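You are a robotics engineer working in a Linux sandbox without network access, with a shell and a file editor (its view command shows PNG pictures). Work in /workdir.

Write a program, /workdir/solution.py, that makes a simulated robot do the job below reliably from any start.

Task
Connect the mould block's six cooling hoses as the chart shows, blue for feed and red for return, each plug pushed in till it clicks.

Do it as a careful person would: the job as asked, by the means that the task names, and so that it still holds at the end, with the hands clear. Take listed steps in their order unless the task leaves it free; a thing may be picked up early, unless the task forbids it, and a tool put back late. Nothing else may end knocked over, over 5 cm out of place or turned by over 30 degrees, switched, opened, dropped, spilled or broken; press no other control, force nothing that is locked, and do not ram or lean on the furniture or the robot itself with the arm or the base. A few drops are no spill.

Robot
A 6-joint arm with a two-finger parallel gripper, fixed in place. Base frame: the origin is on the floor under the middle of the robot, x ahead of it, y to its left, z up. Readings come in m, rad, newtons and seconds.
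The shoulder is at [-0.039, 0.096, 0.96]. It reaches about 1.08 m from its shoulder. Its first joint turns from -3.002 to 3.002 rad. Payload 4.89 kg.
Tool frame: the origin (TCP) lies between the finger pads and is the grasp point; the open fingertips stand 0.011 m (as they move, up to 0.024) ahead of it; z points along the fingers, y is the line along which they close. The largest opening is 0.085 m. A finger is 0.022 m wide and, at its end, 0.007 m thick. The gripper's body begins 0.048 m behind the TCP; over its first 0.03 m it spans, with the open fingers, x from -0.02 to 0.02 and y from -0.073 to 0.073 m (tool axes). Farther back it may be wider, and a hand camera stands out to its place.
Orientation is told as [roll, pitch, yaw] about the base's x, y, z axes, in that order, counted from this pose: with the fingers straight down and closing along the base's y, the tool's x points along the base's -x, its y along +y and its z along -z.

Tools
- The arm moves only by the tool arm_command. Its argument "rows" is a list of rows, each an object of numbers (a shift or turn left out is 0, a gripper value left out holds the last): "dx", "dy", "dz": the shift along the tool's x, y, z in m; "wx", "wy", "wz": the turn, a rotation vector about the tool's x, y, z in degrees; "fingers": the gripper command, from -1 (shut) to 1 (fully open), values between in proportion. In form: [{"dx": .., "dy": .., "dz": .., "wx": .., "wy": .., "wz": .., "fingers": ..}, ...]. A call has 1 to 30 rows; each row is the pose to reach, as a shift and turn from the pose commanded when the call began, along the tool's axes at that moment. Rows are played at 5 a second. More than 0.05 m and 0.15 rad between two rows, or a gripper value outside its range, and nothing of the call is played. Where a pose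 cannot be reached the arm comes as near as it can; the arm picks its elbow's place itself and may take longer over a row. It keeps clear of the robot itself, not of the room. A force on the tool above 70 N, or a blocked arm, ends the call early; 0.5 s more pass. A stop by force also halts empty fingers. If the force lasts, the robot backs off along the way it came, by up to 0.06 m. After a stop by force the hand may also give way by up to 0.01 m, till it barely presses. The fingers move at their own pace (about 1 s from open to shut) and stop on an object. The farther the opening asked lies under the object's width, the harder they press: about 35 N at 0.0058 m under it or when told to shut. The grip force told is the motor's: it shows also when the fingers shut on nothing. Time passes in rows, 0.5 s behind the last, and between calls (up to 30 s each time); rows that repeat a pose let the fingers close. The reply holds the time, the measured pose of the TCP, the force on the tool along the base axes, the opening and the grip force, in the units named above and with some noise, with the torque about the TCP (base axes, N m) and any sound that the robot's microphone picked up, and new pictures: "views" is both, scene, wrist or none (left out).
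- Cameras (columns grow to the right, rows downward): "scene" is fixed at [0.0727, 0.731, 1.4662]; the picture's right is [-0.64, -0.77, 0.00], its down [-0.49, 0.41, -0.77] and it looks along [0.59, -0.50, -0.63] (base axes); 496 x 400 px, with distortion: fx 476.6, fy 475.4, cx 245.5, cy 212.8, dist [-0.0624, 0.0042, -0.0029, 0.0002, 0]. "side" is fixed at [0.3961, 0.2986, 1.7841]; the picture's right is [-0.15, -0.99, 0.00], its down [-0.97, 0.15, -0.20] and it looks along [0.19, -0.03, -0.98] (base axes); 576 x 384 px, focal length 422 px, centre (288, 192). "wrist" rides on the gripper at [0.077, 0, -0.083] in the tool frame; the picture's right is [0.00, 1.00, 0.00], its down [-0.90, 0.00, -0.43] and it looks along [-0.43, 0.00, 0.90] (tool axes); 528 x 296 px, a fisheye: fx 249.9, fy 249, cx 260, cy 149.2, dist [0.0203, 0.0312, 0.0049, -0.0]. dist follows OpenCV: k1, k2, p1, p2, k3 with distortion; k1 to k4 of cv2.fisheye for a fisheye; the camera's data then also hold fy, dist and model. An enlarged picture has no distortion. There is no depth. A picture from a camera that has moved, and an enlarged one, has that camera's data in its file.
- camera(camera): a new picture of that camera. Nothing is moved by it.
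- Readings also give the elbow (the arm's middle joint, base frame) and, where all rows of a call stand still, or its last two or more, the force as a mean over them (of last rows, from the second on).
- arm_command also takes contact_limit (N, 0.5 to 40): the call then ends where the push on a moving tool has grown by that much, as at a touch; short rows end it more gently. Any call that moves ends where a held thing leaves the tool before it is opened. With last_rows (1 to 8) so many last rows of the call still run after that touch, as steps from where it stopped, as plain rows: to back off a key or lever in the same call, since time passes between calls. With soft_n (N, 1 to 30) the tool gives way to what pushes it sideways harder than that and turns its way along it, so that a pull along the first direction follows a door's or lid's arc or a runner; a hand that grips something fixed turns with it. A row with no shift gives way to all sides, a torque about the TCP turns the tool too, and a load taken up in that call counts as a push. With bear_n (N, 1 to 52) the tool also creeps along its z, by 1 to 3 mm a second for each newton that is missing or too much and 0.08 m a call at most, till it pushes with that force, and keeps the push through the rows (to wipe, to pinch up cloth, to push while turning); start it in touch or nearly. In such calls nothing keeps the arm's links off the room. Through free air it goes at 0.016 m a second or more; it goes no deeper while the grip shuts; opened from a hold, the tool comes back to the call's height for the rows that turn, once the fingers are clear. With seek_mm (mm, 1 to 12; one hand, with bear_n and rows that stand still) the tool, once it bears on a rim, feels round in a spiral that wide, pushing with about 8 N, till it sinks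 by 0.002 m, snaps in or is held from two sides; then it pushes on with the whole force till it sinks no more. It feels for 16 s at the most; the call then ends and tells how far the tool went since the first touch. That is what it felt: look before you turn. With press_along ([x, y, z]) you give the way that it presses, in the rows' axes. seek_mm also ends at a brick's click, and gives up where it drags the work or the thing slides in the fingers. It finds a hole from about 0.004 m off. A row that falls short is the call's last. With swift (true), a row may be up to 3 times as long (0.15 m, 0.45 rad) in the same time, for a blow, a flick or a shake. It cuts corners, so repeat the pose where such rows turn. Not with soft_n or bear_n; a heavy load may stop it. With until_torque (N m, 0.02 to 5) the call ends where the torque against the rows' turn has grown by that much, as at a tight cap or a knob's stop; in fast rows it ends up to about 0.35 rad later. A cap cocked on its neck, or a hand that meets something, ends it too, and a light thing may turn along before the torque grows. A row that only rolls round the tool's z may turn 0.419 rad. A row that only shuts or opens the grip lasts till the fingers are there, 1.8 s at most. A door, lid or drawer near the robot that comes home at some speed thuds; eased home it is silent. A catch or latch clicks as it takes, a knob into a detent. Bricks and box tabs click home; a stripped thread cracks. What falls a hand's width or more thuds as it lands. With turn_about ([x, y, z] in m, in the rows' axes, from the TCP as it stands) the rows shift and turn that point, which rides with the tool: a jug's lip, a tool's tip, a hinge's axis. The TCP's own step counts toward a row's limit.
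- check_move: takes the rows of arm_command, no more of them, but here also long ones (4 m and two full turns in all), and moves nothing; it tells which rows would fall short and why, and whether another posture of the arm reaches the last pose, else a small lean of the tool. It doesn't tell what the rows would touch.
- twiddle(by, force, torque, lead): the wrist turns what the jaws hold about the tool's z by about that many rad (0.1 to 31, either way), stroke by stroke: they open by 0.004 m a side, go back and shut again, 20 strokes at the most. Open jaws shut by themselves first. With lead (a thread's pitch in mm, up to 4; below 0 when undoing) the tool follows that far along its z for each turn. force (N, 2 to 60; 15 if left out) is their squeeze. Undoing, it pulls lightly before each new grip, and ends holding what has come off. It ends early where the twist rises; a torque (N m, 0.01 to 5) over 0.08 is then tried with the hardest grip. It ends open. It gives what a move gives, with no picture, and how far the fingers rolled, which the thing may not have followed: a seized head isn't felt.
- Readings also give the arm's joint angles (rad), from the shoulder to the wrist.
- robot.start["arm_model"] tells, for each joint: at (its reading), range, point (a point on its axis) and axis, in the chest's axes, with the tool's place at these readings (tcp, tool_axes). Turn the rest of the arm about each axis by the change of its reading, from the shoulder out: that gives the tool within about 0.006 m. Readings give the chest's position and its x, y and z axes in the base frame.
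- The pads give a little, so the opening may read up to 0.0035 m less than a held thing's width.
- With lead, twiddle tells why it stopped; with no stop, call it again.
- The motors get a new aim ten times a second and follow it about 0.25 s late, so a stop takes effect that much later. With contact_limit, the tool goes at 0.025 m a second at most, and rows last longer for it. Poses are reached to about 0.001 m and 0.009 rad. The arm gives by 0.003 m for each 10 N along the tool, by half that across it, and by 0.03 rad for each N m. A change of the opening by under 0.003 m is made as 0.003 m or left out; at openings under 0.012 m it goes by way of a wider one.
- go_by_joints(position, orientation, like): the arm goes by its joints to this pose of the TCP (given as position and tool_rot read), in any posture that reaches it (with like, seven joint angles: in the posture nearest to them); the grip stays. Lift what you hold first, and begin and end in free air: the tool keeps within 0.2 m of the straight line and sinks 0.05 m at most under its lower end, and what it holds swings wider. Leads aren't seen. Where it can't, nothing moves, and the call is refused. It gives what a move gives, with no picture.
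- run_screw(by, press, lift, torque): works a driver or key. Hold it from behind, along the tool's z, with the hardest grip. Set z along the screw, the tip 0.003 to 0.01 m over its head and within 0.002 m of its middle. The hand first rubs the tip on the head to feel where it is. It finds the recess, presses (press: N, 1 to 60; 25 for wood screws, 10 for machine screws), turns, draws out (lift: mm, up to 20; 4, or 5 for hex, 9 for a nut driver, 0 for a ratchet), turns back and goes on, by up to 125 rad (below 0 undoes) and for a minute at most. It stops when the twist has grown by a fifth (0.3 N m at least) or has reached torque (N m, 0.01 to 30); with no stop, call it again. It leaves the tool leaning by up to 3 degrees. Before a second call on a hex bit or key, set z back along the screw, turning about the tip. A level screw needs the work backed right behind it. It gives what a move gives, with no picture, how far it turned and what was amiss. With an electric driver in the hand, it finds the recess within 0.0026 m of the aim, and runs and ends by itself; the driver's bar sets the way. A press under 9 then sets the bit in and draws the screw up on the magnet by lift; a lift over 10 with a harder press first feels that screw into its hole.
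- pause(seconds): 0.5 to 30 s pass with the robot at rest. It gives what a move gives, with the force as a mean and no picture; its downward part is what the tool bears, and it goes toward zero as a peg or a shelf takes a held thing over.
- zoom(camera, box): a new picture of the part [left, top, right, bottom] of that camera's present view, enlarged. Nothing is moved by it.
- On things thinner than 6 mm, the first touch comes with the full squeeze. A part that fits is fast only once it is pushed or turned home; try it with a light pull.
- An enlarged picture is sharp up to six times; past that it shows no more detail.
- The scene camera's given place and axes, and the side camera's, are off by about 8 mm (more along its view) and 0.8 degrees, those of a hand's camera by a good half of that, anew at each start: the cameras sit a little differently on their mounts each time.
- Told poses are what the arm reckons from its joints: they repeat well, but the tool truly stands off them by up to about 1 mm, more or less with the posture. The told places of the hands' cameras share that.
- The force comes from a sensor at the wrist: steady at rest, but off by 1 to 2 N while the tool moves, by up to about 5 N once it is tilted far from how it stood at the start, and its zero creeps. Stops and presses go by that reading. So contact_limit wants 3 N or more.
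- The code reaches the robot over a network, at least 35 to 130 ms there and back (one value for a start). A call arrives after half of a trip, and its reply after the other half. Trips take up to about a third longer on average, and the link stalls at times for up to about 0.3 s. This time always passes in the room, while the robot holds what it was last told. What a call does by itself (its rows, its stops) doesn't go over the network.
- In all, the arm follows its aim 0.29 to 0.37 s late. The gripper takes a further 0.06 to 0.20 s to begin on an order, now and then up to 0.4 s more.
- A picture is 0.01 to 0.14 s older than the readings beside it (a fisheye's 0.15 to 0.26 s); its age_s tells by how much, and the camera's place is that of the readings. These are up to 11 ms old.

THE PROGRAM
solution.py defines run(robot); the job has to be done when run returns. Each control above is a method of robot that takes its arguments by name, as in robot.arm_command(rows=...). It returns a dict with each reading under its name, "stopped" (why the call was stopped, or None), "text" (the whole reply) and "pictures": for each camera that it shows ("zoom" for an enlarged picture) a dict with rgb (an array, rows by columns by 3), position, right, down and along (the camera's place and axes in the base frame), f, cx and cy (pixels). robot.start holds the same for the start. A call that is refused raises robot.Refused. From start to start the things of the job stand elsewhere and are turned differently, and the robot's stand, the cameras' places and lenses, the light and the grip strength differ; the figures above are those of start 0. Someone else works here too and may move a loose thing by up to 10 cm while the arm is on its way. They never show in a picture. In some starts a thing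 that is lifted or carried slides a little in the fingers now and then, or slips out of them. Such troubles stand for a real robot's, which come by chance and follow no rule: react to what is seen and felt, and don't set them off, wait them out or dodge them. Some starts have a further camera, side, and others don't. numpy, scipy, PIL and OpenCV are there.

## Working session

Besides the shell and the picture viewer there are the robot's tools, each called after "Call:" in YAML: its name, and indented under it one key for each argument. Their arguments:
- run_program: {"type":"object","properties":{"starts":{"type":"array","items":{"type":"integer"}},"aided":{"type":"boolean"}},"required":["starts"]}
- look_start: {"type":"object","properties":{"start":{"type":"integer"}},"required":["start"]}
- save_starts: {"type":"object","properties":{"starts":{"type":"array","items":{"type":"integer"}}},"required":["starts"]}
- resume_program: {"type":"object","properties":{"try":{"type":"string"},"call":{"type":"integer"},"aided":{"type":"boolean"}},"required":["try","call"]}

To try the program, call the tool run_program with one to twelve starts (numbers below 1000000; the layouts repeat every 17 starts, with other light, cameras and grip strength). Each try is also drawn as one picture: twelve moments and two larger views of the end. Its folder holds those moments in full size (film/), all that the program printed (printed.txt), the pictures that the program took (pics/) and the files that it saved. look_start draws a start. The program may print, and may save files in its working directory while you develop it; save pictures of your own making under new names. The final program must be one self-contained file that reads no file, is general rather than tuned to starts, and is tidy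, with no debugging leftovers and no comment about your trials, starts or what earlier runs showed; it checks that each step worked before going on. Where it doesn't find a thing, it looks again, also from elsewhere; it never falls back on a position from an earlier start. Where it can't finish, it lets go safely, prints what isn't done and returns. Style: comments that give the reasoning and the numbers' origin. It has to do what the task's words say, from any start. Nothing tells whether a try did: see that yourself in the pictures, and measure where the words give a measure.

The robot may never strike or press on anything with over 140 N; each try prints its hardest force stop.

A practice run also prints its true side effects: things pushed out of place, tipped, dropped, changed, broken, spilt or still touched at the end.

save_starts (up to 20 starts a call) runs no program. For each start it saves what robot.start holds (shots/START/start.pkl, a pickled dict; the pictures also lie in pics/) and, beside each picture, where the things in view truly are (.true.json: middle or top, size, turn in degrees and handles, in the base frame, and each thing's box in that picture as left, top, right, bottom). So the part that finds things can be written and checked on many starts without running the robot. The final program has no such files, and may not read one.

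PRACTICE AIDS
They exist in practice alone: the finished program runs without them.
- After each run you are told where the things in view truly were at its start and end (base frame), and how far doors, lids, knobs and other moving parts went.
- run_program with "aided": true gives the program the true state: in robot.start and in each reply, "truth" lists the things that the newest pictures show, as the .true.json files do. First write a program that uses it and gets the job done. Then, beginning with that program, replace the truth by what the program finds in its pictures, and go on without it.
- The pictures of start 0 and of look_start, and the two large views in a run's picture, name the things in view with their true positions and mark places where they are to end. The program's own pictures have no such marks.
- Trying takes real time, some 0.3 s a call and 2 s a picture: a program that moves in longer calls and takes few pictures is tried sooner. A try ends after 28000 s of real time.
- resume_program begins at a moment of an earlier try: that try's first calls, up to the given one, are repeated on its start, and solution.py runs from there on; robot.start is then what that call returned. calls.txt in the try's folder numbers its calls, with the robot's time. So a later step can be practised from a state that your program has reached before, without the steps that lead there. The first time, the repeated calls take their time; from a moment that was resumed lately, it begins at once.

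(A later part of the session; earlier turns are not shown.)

View /workdir/view/g.png

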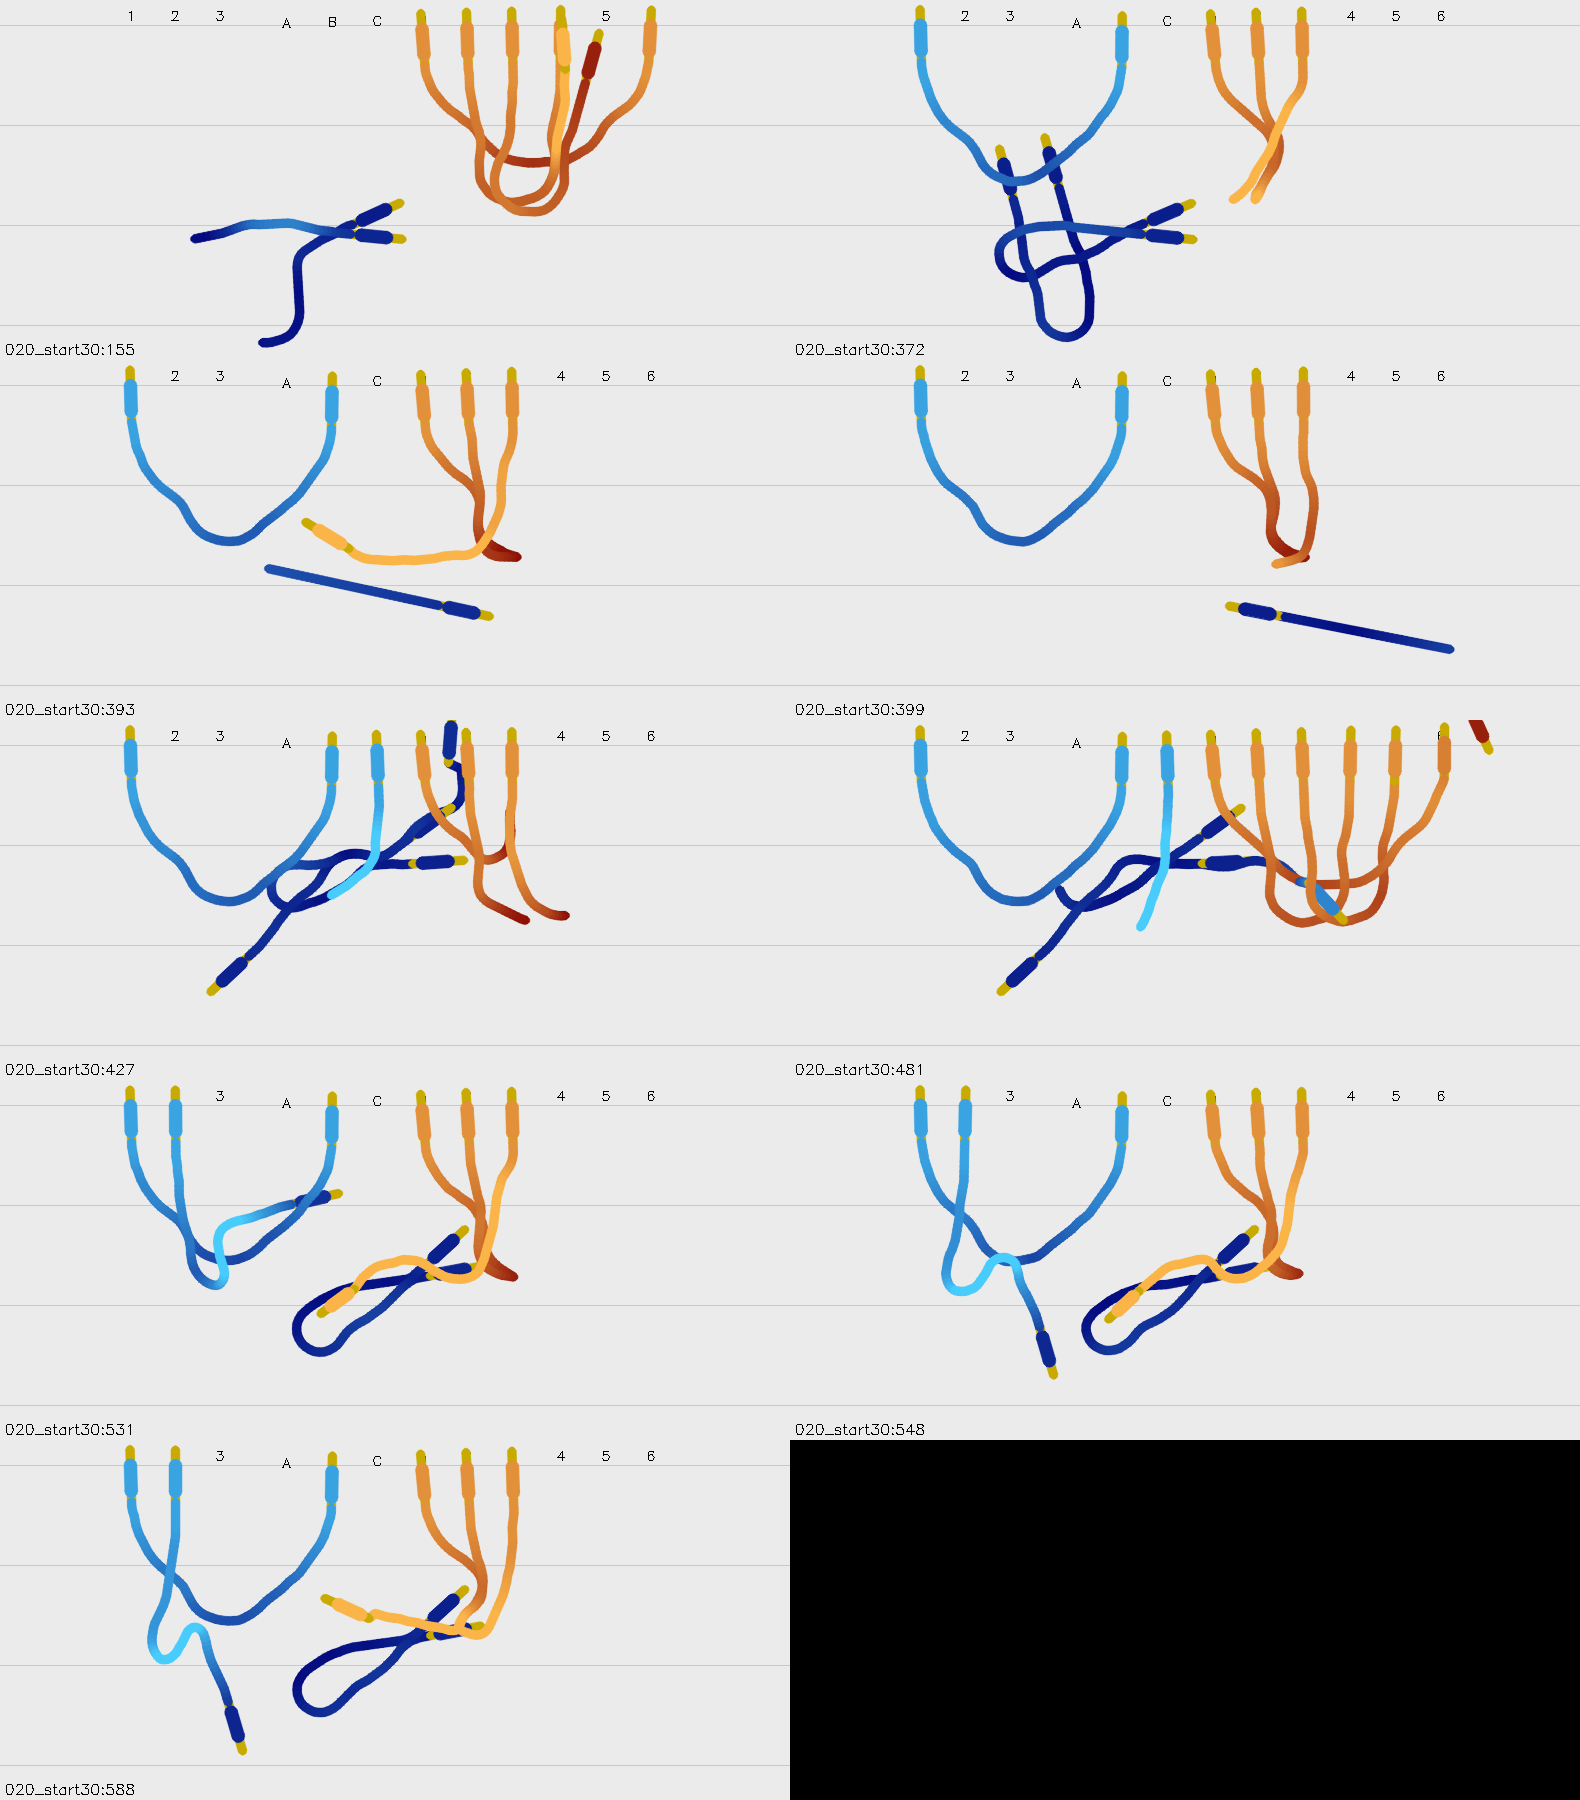

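```bash
cd /workdir && wc -l src/*.py && cat src/a_head.py src/b_arm.py
```

```text
  168 src/a_head.py
  129 src/b_arm.py
  250 src/c_rig.py
  307 src/d_hoses.py
  292 src/e_hand.py
  214 src/f_fitter.py
  189 src/g_job.py
 1549 total
import functools
import itertools
import math
from collections import Counter, namedtuple

import cv2
import numpy as np
from scipy import ndimage
from scipy.optimize import least_squares, linear_sum_assignment
from scipy.spatial import cKDTree
from scipy.spatial.distance import cdist
from scipy.spatial.transform import Rotation

# Sizes of the parts (m), measured by triangulation with the hand camera.
PITCH = 0.045                    # between neighbouring sockets of one part
SOCKET_HEIGHT = 0.048            # socket axis over the bench
BORE = 0.009                     # the dark mouth of a socket
PART_HEIGHT = 0.090              # block and manifolds alike
PARTS = {                        # sockets from left to right, colour, half width, depth
    "feed": ("123", "blue", 0.068, 0.045),
    "block": ("ABCDEF", "grey", 0.135, 0.090),
    "return": ("456", "red", 0.068, 0.045),
}
ROW_SPAN = 0.43                  # from the middle of one manifold to that of the other
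BENCH_GUESS = 0.74               # an ordinary bench; only the first looks are aimed by it

# A plug, along its axis from the middle of its coloured sleeve (+ toward the brass nose).
SLEEVE_R, SLEEVE_HALF = 0.0084, 0.013
NOSE_R, NOSE_TIP, TIP_R = 0.004, 0.029, 0.0023
FERRULE_R, FERRULE_END = 0.0051, -0.023
HOSE_R, HOSE_LENGTH = 0.0035, 0.332

UP = np.array([0.0, 0.0, 1.0])

Link = namedtuple("Link", "colour left right")   # one hose of the chart and its two sockets


class Failed(Exception):
    """The job can't be carried on."""


def unit(v):
    v = np.asarray(v, float)
    return v / (np.linalg.norm(v, axis=-1, keepdims=True) + 1e-12)


def level(heading):
    return np.array([math.cos(heading), math.sin(heading), 0.0])


def left_of(direction):
    return unit(np.cross(UP, direction))


def heading_of(direction):
    return math.atan2(direction[1], direction[0])


def wrap(angle):
    return (angle + math.pi) % (2 * math.pi) - math.pi


def disc(radius):
    size = 2 * max(1, int(round(radius))) + 1
    return cv2.getStructuringElement(cv2.MORPH_ELLIPSE, (size, size))


def sample(image, uv, outside=0.0):
    """Bilinear look-up of an image at an array of (column, row) points."""
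    grid = np.asarray(uv, np.float32).reshape(-1, uv.shape[-2] if uv.ndim > 1 else 1, 2)
    values = cv2.remap(image, grid, None, cv2.INTER_LINEAR, borderValue=(outside,) * 3)
    return values.reshape(uv.shape[:-1] + image.shape[2:])


def climb(score, start, spread, rounds=8, count=160):
    """Maximise score (rows of parameters to values) by drawing round the best trials so far."""
    random = np.random.default_rng(0)
    mean, shape = np.asarray(start, float), np.diag(np.square(spread))
    for _ in range(rounds):
        trials = np.vstack([mean, random.multivariate_normal(mean, shape, count, method="eigh")])
        best = trials[np.argsort(-score(trials))[:count // 8]]
        shape = 0.25 * shape + 0.75 * (best - mean).T @ (best - mean) / len(best)
        mean = best.mean(0)
    return mean


# ---------------------------------------------------------------- pictures

class View:
    """A picture with its camera. trim (shift, rotation vector) corrects the camera's mount."""

    def __init__(self, picture, trim=np.zeros(6)):
        self.picture = picture
        self.rgb = np.asarray(picture["rgb"])
        u, _, vt = np.linalg.svd(np.array([picture[k] for k in ("right", "down", "along")], float))
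        self.axes = Rotation.from_rotvec(trim[3:]).as_matrix() @ u @ vt
        self.origin = np.asarray(picture["position"], float) - trim[:3] @ self.axes
        self.f = float(picture["f"])
        self.focal = np.array([self.f, picture.get("fy", self.f)], float)
        self.centre = np.array([picture["cx"], picture["cy"]], float)
        self.model = picture.get("model") if picture.get("dist") is not None else None
        self.size = np.array(self.rgb.shape[1::-1])
        self.clear = np.ones(self.rgb.shape[:2], np.float32)     # 0 where the fingers are in the way
        self._tints = {}

    def project(self, points):
        q = (np.asarray(points) - self.origin) @ self.axes.T
        xy = q[..., :2] / np.maximum(q[..., 2:], 1e-4)
        if self.model:
            k = self.picture["dist"]
            r = np.linalg.norm(xy, axis=-1, keepdims=True) + 1e-9
            if self.model == "fisheye":
                t = np.arctan(r)
                xy = xy / r * t * (1 + k[0] * t**2 + k[1] * t**4 + k[2] * t**6 + k[3] * t**8)
            else:                            # the tangential terms are under a pixel
                xy = xy * (1 + k[0] * r**2 + k[1] * r**4 + k[4] * r**6)
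        return xy * self.focal + self.centre

    def rays(self, uv):
        uv = np.asarray(uv, float)
        if self.model:
            lens = np.array([[self.focal[0], 0, self.centre[0]], [0, self.focal[1], self.centre[1]], [0, 0, 1]])
            undo = cv2.fisheye.undistortPoints if self.model == "fisheye" else cv2.undistortPoints
            xy = undo(uv.reshape(-1, 1, 2), lens, np.asarray(self.picture["dist"], float)).reshape(uv.shape)
        else:
            xy = (uv - self.centre) / self.focal
        return unit(np.concatenate([xy, np.ones_like(xy[..., :1])], -1) @ self.axes)

    def on_plane(self, uv, point, normal=UP):
        d = self.rays(uv)
        return self.origin + d * ((point - self.origin) @ normal / (d @ normal))[..., None]

    def on_level(self, uv, z):
        return self.on_plane(uv, z * UP)

    def pixels_per_metre(self, points):
        return self.f / ((np.asarray(points) - self.origin) @ self.axes[2])

    def shows(self, uv, margin=0):
        return np.all((uv >= margin) & (uv <= self.size - 1 - margin), axis=-1) & (sample(self.clear, uv) > 0.5)

    def flat(self, image, middle, right, down, size, step):
        """An image of this view laid onto a rectangle in space, step metres to the pixel."""
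        across, along = (np.arange(-length / 2, length / 2, step) for length in size)
        return sample(image, self.project(middle + across[None, :, None] * right + along[:, None, None] * down))

    def contrast(self):
        """The picture for finding edges: hue counts in full, brightness (shading, shadows) by less."""
        r, g, b = np.moveaxis(cv2.GaussianBlur(self.rgb.astype(np.float32), (0, 0), 0.8), 2, 0)
        return np.dstack([r - g, b - g, 0.15 * (r + g + b)]) / np.float32(np.percentile(self.rgb, 75))

    def tint(self, colour):
        """How much each pixel has of a colour, 0 to 1, from ratios so that shade doesn't count."""
        if colour not in self._tints:
            rgb = cv2.GaussianBlur(self.rgb.astype(np.float32), (0, 0), 0.7)
            r, g, b = np.moveaxis(rgb / (rgb.sum(2, keepdims=True) + 24), 2, 0)
            if colour == "blue":             # hose 0.25, bench -0.05, black fingers 0
                t = (b - g - 0.02) / 0.18
            elif colour == "red":            # hose 0.45, bench -0.1; brass has much more green than blue
                t = (r - g - 1.2 * np.maximum(g - b - 0.04, 0) - 0.02) / 0.32
            elif colour == "brass":          # red and green both well over blue
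                t = (np.minimum(g - b, 0.7 * (r - b)) - 0.03) / 0.10
            else:                            # metal: brass that mirrors the hand or a face is merely dark
                dark = (0.6 - rgb[..., 1] / np.percentile(rgb[..., 1], 75)) / 0.25
                t = np.maximum(self.tint("brass"), np.minimum(dark, 0.75) - 1.5 * (self.tint("blue") + self.tint("red")))
            self._tints[colour] = np.clip(t, 0, 1).astype(np.float32)
        return self._tints[colour]


# ---------------------------------------------------------------- the arm

FINGERS_DOWN = np.diag([-1.0, 1.0, -1.0])
CAMERA_AT = np.array([0.077, 0.0, -0.083])       # in the tool frame, as told
CAMERA_ALONG = unit([-0.43, 0.0, 0.90])
WIDEST = 0.085

# Parts of the hand camera's picture to enlarge, as shares of its width and height.
WIDE_BOX = (0.21, 0.0, 0.78, 0.50)               # 75 degrees across, mostly clear of the fingers
FACE_BOX = (0.25, 0.0, 0.74, 0.68)               # 65 degrees across
NEAR_BOX = (0.32, 0.20, 0.66, 0.80)              # a plug just under the fingers
HELD_BOX = (0.37, 0.47, 0.616, 0.91)            # a held plug and the socket ahead of it


def hand(heading, lean=0.0, roll=0.0):
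    """Tool axes: camera on the robot's side, finger tips leaning forward by lean."""
    return Rotation.from_euler("ZYX", [heading, -lean, roll]).as_matrix() @ FINGERS_DOWN


def tip_reach(opening):
    """How far the tips stand ahead of the TCP: the told 11 mm open and 24 mm shut, on the linkage's arc."""
    return 0.024 - 0.013 * (opening / WIDEST) ** 2.2


def mask_fingers(view, pose, opening):
    half, tip = opening / 2, tip_reach(opening)
    for side in (-1, 1):
        corners = [(x, side * (half + out), tip - up) for x in (-0.011, 0.011)
                   for out, up in ((0.001, 0), (0.011, 0), (0.001, 0.04), (0.024, 0.045))]
        cv2.fillConvexPoly(view.clear, cv2.convexHull(np.int32(view.project(pose[0] + corners @ pose[1].T))), 0)
    return view


class Arm:
    """Moves in base coordinates. A pose is (TCP position, tool axes as columns)."""

    def __init__(self, robot):
        self.robot = robot
        self.reading = robot.start
        self.aim = self.pose                 # rows count from the commanded pose, so keep it
        self.trim = np.zeros(6)
        self.jaws_middle = 0.0               # where along the tool's y the camera sees it
        self.sounds = ""
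        self.frame = np.array(robot.start["pictures"]["wrist"]["rgb"].shape[1::-1])
        # The arm's lengths, from its model: three parallel joints between a turning base and an offset wrist.
        model = robot.start["arm_model"]
        point, axis, tcp = (np.array(model[k], float) for k in ("point", "axis", "tcp"))
        wrist = point[6] + axis[6] * ((point[5] - point[6]) @ axis[6])
        self.base = np.array(robot.start["chest position"]) + point[0]
        self.span = sum(np.linalg.norm(np.cross(point[j] - point[i], axis[1])) for i, j in ((1, 3), (3, 4)))
        self.offset = (wrist - point[0]) @ axis[1]
        self.knuckle = np.linalg.norm(np.cross(wrist - point[4], axis[1]))
        self.hand_length = np.linalg.norm(tcp - wrist)

    @property
    def pose(self):
        axes = Rotation.from_euler("xyz", self.reading["tool_rot"]).as_matrix() @ FINGERS_DOWN
        return np.array(self.reading["position"], float), axes

    @property
    def force(self):
        return np.array(self.reading.get("mean force") or self.reading["ft_force"], float)

    @property
    def width(self):
        return self.reading["width"]

    def spare(self, pose):
        """How much further upper arm and forearm could stretch at this pose (m); below 0 it is out of reach."""
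        wrist = pose[0] - self.hand_length * pose[1][:, 2] - self.base
        radius = max(np.linalg.norm(wrist[:2]), self.offset + 1e-3)
        across = left_of(level(heading_of(wrist) - math.asin(self.offset / radius)))
        return self.span - np.linalg.norm(wrist - self.offset * across + self.knuckle * unit(np.cross(across, pose[1][:, 2])))

    def rows(self, poses):
        place, axes = self.aim
        keys = ("dx", "dy", "dz", "wx", "wy", "wz")
        return [dict(zip(keys, map(float, np.r_[axes.T @ (p - place), Rotation.from_matrix(axes.T @ a).as_rotvec(True)])))
                for p, a in poses]

    def go(self, *poses, opening=None, stride=0.045, hold=0, **options):
        """Go in straight lines through the poses. True unless the move was cut short."""
        path, (place, axes) = [], self.aim
        for goal, goal_axes in poses:
            turn = Rotation.from_matrix(axes.T @ goal_axes).as_rotvec()
            # A row may be 0.05 m and 0.15 rad long; slow moves turn slowly too.
            steps = max(1, math.ceil(max(np.linalg.norm(goal - place) / stride,
                                         np.linalg.norm(turn) / min(0.13, 6 * stride))))
            path += [(place + (goal - place) * k / steps, axes @ Rotation.from_rotvec(turn * k / steps).as_matrix())
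                     for k in range(1, steps + 1)]
            place, axes = goal, goal_axes
        path += [(place, axes)] * (hold if path else max(hold, 1))
        self.sounds = ""
        while path:
            part, path = path[:30], path[30:]
            rows = self.rows(part)
            if opening is not None:
                rows = [dict(row, fingers=float(np.clip(2 * opening / WIDEST - 1, -1, 1))) for row in rows]
            self.reading = self.robot.arm_command(rows=rows, **options)
            self.sounds += "".join(line for line in self.reading["text"].splitlines() if line.startswith("heard"))
            self.aim = part[-1]
            # Unloaded, the arm ends within 1 mm of its aim; a larger gap means the aim isn't what is kept here.
            astray = np.linalg.norm(self.pose[0] - self.aim[0]) > 0.0025 and np.linalg.norm(self.force) < 4
            if self.reading["stopped"] or astray or "bear_n" in options:
                self.aim = self.pose
            if self.reading["stopped"]:
                return False
        return True

    def shifted(self, shift):
        return self.aim[0] + shift, self.aim[1]

    def picture(self, box):
        """An enlarged picture from the hand camera. End the move before it with hold rows: pictures lag."""
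        box = [int(round(v)) for v in np.array(box) * np.tile(self.frame, 2)]
        view = View(self.robot.zoom(camera="wrist", box=box)["pictures"]["zoom"], self.trim)
        return mask_fingers(view, self.pose, self.width)

    def look(self, target, distance, box, heading, lean, roll=0.0, spin=0.0):
        """Picture target from a distance, leaning more than asked where the arm is too short."""
        for more in np.arange(0, 0.8, 0.05):
            axes = hand(heading, lean + more, roll) @ Rotation.from_rotvec(spin * CAMERA_ALONG).as_matrix()
            pose = target - axes @ (distance * CAMERA_ALONG + CAMERA_AT), axes
            if self.spare(pose) > 0.01:
                break
        self.go(pose, hold=3, opening=WIDEST)
        return self.picture(box)
```

```bash
cd /workdir && cat src/c_rig.py
```

```text
# ---------------------------------------------------------------- block, manifolds and sockets

def manifold_pairs(view):
    """Likely places of the (feed, return) manifolds: thick blue and red patches ROW_SPAN apart."""
    z = BENCH_GUESS + 0.7 * PART_HEIGHT
    found = {}
    for colour in ("blue", "red"):
        mask = cv2.morphologyEx((view.tint(colour) > 0.6).astype(np.uint8), cv2.MORPH_CLOSE, disc(2))
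        count, labels, stats, _ = cv2.connectedComponentsWithStats(cv2.morphologyEx(mask, cv2.MORPH_OPEN, disc(6)))
        found[colour] = []
        for i in range(1, count):
            uv = np.argwhere(labels == i)[:, ::-1].mean(0)
            if view.rays(uv)[2] < -0.1:
                place = view.on_level(uv, z)
                area = stats[i, cv2.CC_STAT_AREA] / view.pixels_per_metre(place) ** 2
                if 0.002 < area < 0.025 and np.linalg.norm(place[:2]) < 1.1:
                    found[colour].append(place)
    pairs = []
    for feed, back in itertools.product(found["blue"], found["red"]):
        ahead = left_of(back - feed)         # the feed is on the left, seen from the front
        miss = abs(np.linalg.norm(back - feed) - ROW_SPAN)
        distance = ahead @ (feed + back) / 2
        if miss < 0.06 and ahead[0] > 0.7:   # the chart has such patches too, but stands behind
            pairs.append((miss + 0.5 * distance, feed, back))
    return [pair[1:] for pair in sorted(pairs, key=lambda pair: pair[0])]


def dark_spots(view):
    """Centres and long diameters (pixels) of filled dark ellipses: the mouths of empty sockets."""
    value = view.rgb.max(2)
    dark = value < 0.62 * cv2.medianBlur(value, min(int(0.1 * view.f), 200) | 1).astype(np.float32)
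    count, labels, stats, _ = cv2.connectedComponentsWithStats(dark.astype(np.uint8))
    spots = []
    for i in np.nonzero((stats[:, cv2.CC_STAT_AREA] > 25) & (stats[:, cv2.CC_STAT_AREA] < 3000))[0]:
        uv = np.argwhere(labels == i)[:, ::-1]
        short, long = 4 * np.sqrt(np.maximum(np.linalg.eigvalsh(np.cov(uv.T)), 1e-6))
        if len(uv) > 0.95 * math.pi * short * long / 4 and short > 0.35 * long and view.shows(uv, 1).all():
            spots.append([*uv.mean(0), long])
    return np.array(spots).reshape(-1, 3)


def socket_row(view, part):
    """The part's sockets from left to right, if the view shows them all; their spacing gives the range."""
    names, colour = PARTS[part][:2]
    spots = dark_spots(view)
    spots = spots[view.rays(spots[:, :2])[:, 2] < -0.15]
    places = view.on_level(spots[:, :2], BENCH_GUESS + SOCKET_HEIGHT)
    best = (0.003, None)
    for first, last in itertools.permutations(range(len(spots)), 2):
        span = places[last] - places[first]
        scale = PITCH * (len(names) - 1) / np.linalg.norm(span)
        if not 0.6 < scale < 1.6 or left_of(span) @ view.axes[2] < 0.2:
            continue
        misses, picked = cKDTree(places).query(np.linspace(places[first], places[last], len(names)))
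        row = view.origin + (places[picked] - view.origin) * scale
        bores = spots[picked, 2] / view.pixels_per_metre(row)
        beside = view.project(row + 0.3 * PITCH * unit(span))
        tints = {c: np.median(sample(view.tint(c), beside)) for c in ("blue", "red")}
        seen = max(tints, key=tints.get) if max(tints.values()) > 0.6 else "grey"
        if seen == colour and np.all(abs(bores / BORE - 1) < 0.4) and misses.max() < best[0]:
            best = (misses.max(), row)
    return best[1]


class Rig:
    """Block and manifolds: where each socket is and which way it leads in."""

    def __init__(self, middles, headings):
        self.middles, self.headings = dict(zip(PARTS, middles)), dict(zip(PARTS, headings))
        self.sockets, self.inward = {}, {}
        for part, (names, *_) in PARTS.items():
            inward = level(self.headings[part])
            for k, name in enumerate(names):
                self.sockets[name] = self.middles[part] + left_of(inward) * PITCH * ((len(names) - 1) / 2 - k)
                self.inward[name] = inward
        self.middle = self.middles["block"]
        self.bench = self.middle[2] - SOCKET_HEIGHT
        self.ahead = left_of(self.middles["return"] - self.middles["feed"])
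        self.left = left_of(self.ahead)
        self.heading = heading_of(self.ahead)

    def corners(self, part):
        half, depth = PARTS[part][2:]
        inward = level(self.headings[part])
        foot = self.middles[part] - SOCKET_HEIGHT * UP
        return np.array([foot + i * half * left_of(inward) + j * depth * inward + k * PART_HEIGHT * UP
                         for i, j, k in itertools.product((-1, 1), (0, 1), (0, 1))])

    def gap(self, points):
        """Distance of points from the nearest of the three parts."""
        gaps = []
        for part, (_, _, half, depth) in PARTS.items():
            inward = level(self.headings[part])
            centre = self.middles[part] + inward * depth / 2 + (PART_HEIGHT / 2 - SOCKET_HEIGHT) * UP
            out = abs((points - centre) @ np.array([inward, left_of(inward), UP]).T) - [depth / 2, half, PART_HEIGHT / 2]
            gaps.append(np.linalg.norm(np.maximum(out, 0), axis=-1) + np.minimum(out.max(-1), 0))
        return np.min(gaps, axis=0)


def adjust(pictures, rows):
    """Fit the parts' places and the hand camera's mounting error to the sockets in all pictures."""
    def rig_of(x):
        return Rig([np.r_[x[7 + 3 * i:9 + 3 * i], x[6]] for i in range(3)], x[9::3])

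    x = np.r_[np.zeros(6), np.mean([row[:, 2].mean() for row in rows]),
              np.concatenate([[*row.mean(0)[:2], heading_of(left_of(row[-1] - row[0]))] for row in rows])]
    spots = [dark_spots(View(picture))[:, :2] for picture in pictures]
    for reach in (0.011, 0.003):             # a socket's label is 20 mm over it
        sockets = np.array(list(rig_of(x).sockets.values()))
        matches = []
        for picture, seen in zip(pictures, spots):
            if len(seen):
                view = View(picture, x[:6])
                misses, nearest = cKDTree(seen).query(view.project(sockets))
                good = misses < reach * view.pixels_per_metre(sockets)
                matches.append((picture, good, seen[nearest[good]]))

        def errors(x):
            sockets = np.array(list(rig_of(x).sockets.values()))
            pixels = [(View(picture, x[:6]).project(sockets[good]) - uv).ravel() for picture, good, uv in matches]
            # In units of their spread: 0.4 px, and the told 4 mm and 0.008 rad of the mount.
            return np.concatenate([np.concatenate(pixels) / 0.4, x[:3] / 0.004, x[3:6] / 0.008])

        fit = least_squares(errors, x, loss="soft_l1", x_scale=0.001)
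        x = fit.x
    if sum(good.sum() for _, good, _ in matches) < 24 or np.median(abs(fit.fun)) > 2:
        raise Failed("the sockets don't fit together in the pictures")
    return rig_of(x), x[:6]


def rough_places(arm):
    """Guesses at the manifolds' places: from the fixed cameras, then from a sweep with the hand's."""
    pictures = arm.robot.start["pictures"]
    for name in pictures:
        yield from manifold_pairs(View(pictures[name]))[:1]
    for heading in (0.0, 0.5, -0.5, 1.0, -1.0):
        target = 0.95 * level(heading) + BENCH_GUESS * UP
        yield from manifold_pairs(arm.look(target, 0.7, WIDE_BOX, heading, 0.45))[:2]


def survey(arm):
    """Find the twelve sockets. The views differ in turn, lean and roll, which also calibrates the camera."""
    from_both_sides = [(-0.4, 0.55, 0.0, 0.27), (0.4, 0.55, 0.0, 0.27)]
    rolled = [(0.0, 0.3, -0.6, 0.29), (0.0, 0.85, 0.0, 0.27), (0.0, 0.3, 0.6, 0.29)]
    further = [(0.0, 0.5, 0.0, 0.36), (0.2, 0.35, 0.0, 0.32)]
    for feed, back in rough_places(arm):
        ahead = left_of(back - feed)
        pictures, rows = [], []
        for part, share in zip(PARTS, (0.0, 0.5, 1.0)):
            target = feed + share * (back - feed) - 0.02 * ahead - 0.01 * UP
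            stations = rolled if part == "block" else from_both_sides
            found = []
            for k, (turn, lean, roll, distance) in enumerate(stations + further):
                if k >= len(stations) and found:
                    break
                view = arm.look(target, distance, FACE_BOX, heading_of(ahead) + turn, lean, spin=roll)
                pictures.append(view.picture)
                row = socket_row(view, part)
                if row is not None:
                    found.append(row)
                    target = row.mean(0)
            if not found:
                break
            rows.append(np.mean(found, axis=0))
        else:
            rig, arm.trim = adjust(pictures, rows)
            return rig, [View(picture, arm.trim) for picture in pictures]
    raise Failed("the block and its manifolds weren't found")


# ---------------------------------------------------------------- the chart

def glyphs(ink):
    """Cut a line of text (ink 0 to 1) into its letters and digits, at one size; hyphens drop out."""
    lines = np.nonzero((ink > 0.5).any(1))[0]
    if len(lines) < 8:
        return []
    ink = ink[lines[0]:lines[-1] + 1]
    height = np.linspace(0, 1, len(ink))
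    inked = (ink[(height < 0.42) | (height > 0.82)] > 0.5).any(0)       # a hyphen lies between
    cuts = [cut for cut, in ndimage.find_objects(ndimage.label(inked)[0]) if cut.stop - cut.start > 0.25 * len(ink)]
    shapes = [cv2.GaussianBlur(cv2.resize(ink[:, cut], (20, 24), interpolation=cv2.INTER_AREA), (0, 0), 1) for cut in cuts]
    return [unit((shape - shape.mean()).ravel()) for shape in shapes]


def socket_label(rig, views, name):
    """The letter or digit printed over a socket, from each view that shows it: a finger may spoil some."""
    middle, samples = rig.sockets[name] + 0.023 * UP, []
    for view in views:
        if view.shows(view.project(middle), 25):
            green = view.rgb[..., 1].astype(np.float32)
            patch = view.flat(green, middle, -left_of(rig.inward[name]), -UP, (0.032, 0.03), 0.0005)
            contrast = abs(patch - np.median(patch))
            found = glyphs(np.clip(contrast / (np.percentile(contrast, 93) + 1), 0, 1))
            if len(found) == 1:
                samples += found
    return samples


def chart_links(rig, view, labels):
    """Read the chart's line of pairs ("1-B"), matching its signs to the labels on the parts."""
    def flat(image):                         # the chart stands behind the block and leans back by about 25 degrees
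        return view.flat(image, rig.middle + 0.14 * rig.ahead + 0.10 * UP, -rig.left, -unit(UP + 0.5 * rig.ahead),
                         (0.6, 0.3), 0.0005)

    light = flat(view.rgb.min(2).astype(np.float32))
    paper = cv2.morphologyEx(light, cv2.MORPH_CLOSE, np.ones((21, 21), np.uint8))
    dark = 1 - light / (paper + 1)
    dark /= np.maximum(cv2.dilate(dark, np.ones((31, 31), np.uint8)), 0.4)
    ink = {c: dark * cv2.dilate(np.uint8(flat(view.tint(c)) > 0.15), disc(4)) for c in ("blue", "red")}
    _, _, stats, _ = cv2.connectedComponentsWithStats((np.maximum(*ink.values()) > 0.5).astype(np.uint8))
    x, y, w, h, area = stats[1:].T.astype(float)
    signs = np.c_[x + w / 2, y + h / 2, h][(h > 20) & (h < 70) & (w > 0.4 * h) & (w < 2.6 * h) & (area > 0.25 * w * h)]
    line = signs[:0]
    for a, b in itertools.combinations(signs, 2):
        if abs(b[0] - a[0]) > 5 * abs(b[1] - a[1]):
            off = signs[:, 1] - a[1] - (signs[:, 0] - a[0]) * (b[1] - a[1]) / (b[0] - a[0])
            line = max(line, signs[(abs(off) < 0.2 * a[2]) & (abs(signs[:, 2] / a[2] - 1) < 0.2)], key=len)
    if len(line) < 6:
        return None
    columns = np.arange(line[:, 0].min() - 1.3 * line[0, 2], line[:, 0].max() + 1.3 * line[0, 2])
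    middles, heights = (np.polyval(np.polyfit(line[:, 0], line[:, k], 1), columns) for k in (1, 2))
    rows = middles + np.linspace(-0.62, 0.62, 50)[:, None] * heights
    colours = {name: colour for names, colour, *_ in PARTS.values() for name in names}
    best = (0.7, None)                       # right signs match by 0.85 and more
    for slant in np.linspace(-0.15, 0.15, 7):
        strip = np.stack([columns + slant * (rows - middles), rows], -1)
        read = [(colour, shape) for colour in ink for shape in glyphs(sample(ink[colour], strip))]
        if len(read) == len(labels):
            likeness = np.array([[max((shape @ sign for sign in label), default=0) for label in labels.values()]
                                 for _, shape in read])
            which, names = linear_sum_assignment(likeness, maximize=True)
            links = [Link(read[k][0], *(list(labels)[n] for n in sorted(names[k:k + 2]))) for k in range(0, len(read), 2)]
            sensible = all({colours[link.left], colours[link.right]} == {link.colour, "grey"} for link in links)
            if sensible and likeness[which, names].min() > best[0]:
                best = (likeness[which, names].min(), links)
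    note('chart', best[0])  #D
    return best[1]


def read_chart(arm, rig, views):
    for side, distance, lean in ((0.0, 0.38, 0.75), (0.04, 0.44, 0.7), (-0.04, 0.36, 0.6), (0.0, 0.5, 0.6)):
        target = rig.middle + 0.14 * rig.ahead + 0.11 * UP + side * rig.left
        views = views + [arm.look(target, distance, FACE_BOX, rig.heading, lean)]
        links = chart_links(rig, views[-1], {name: socket_label(rig, views, name) for name in rig.sockets})
        if links:
            return links
    raise Failed("the chart couldn't be read")
```

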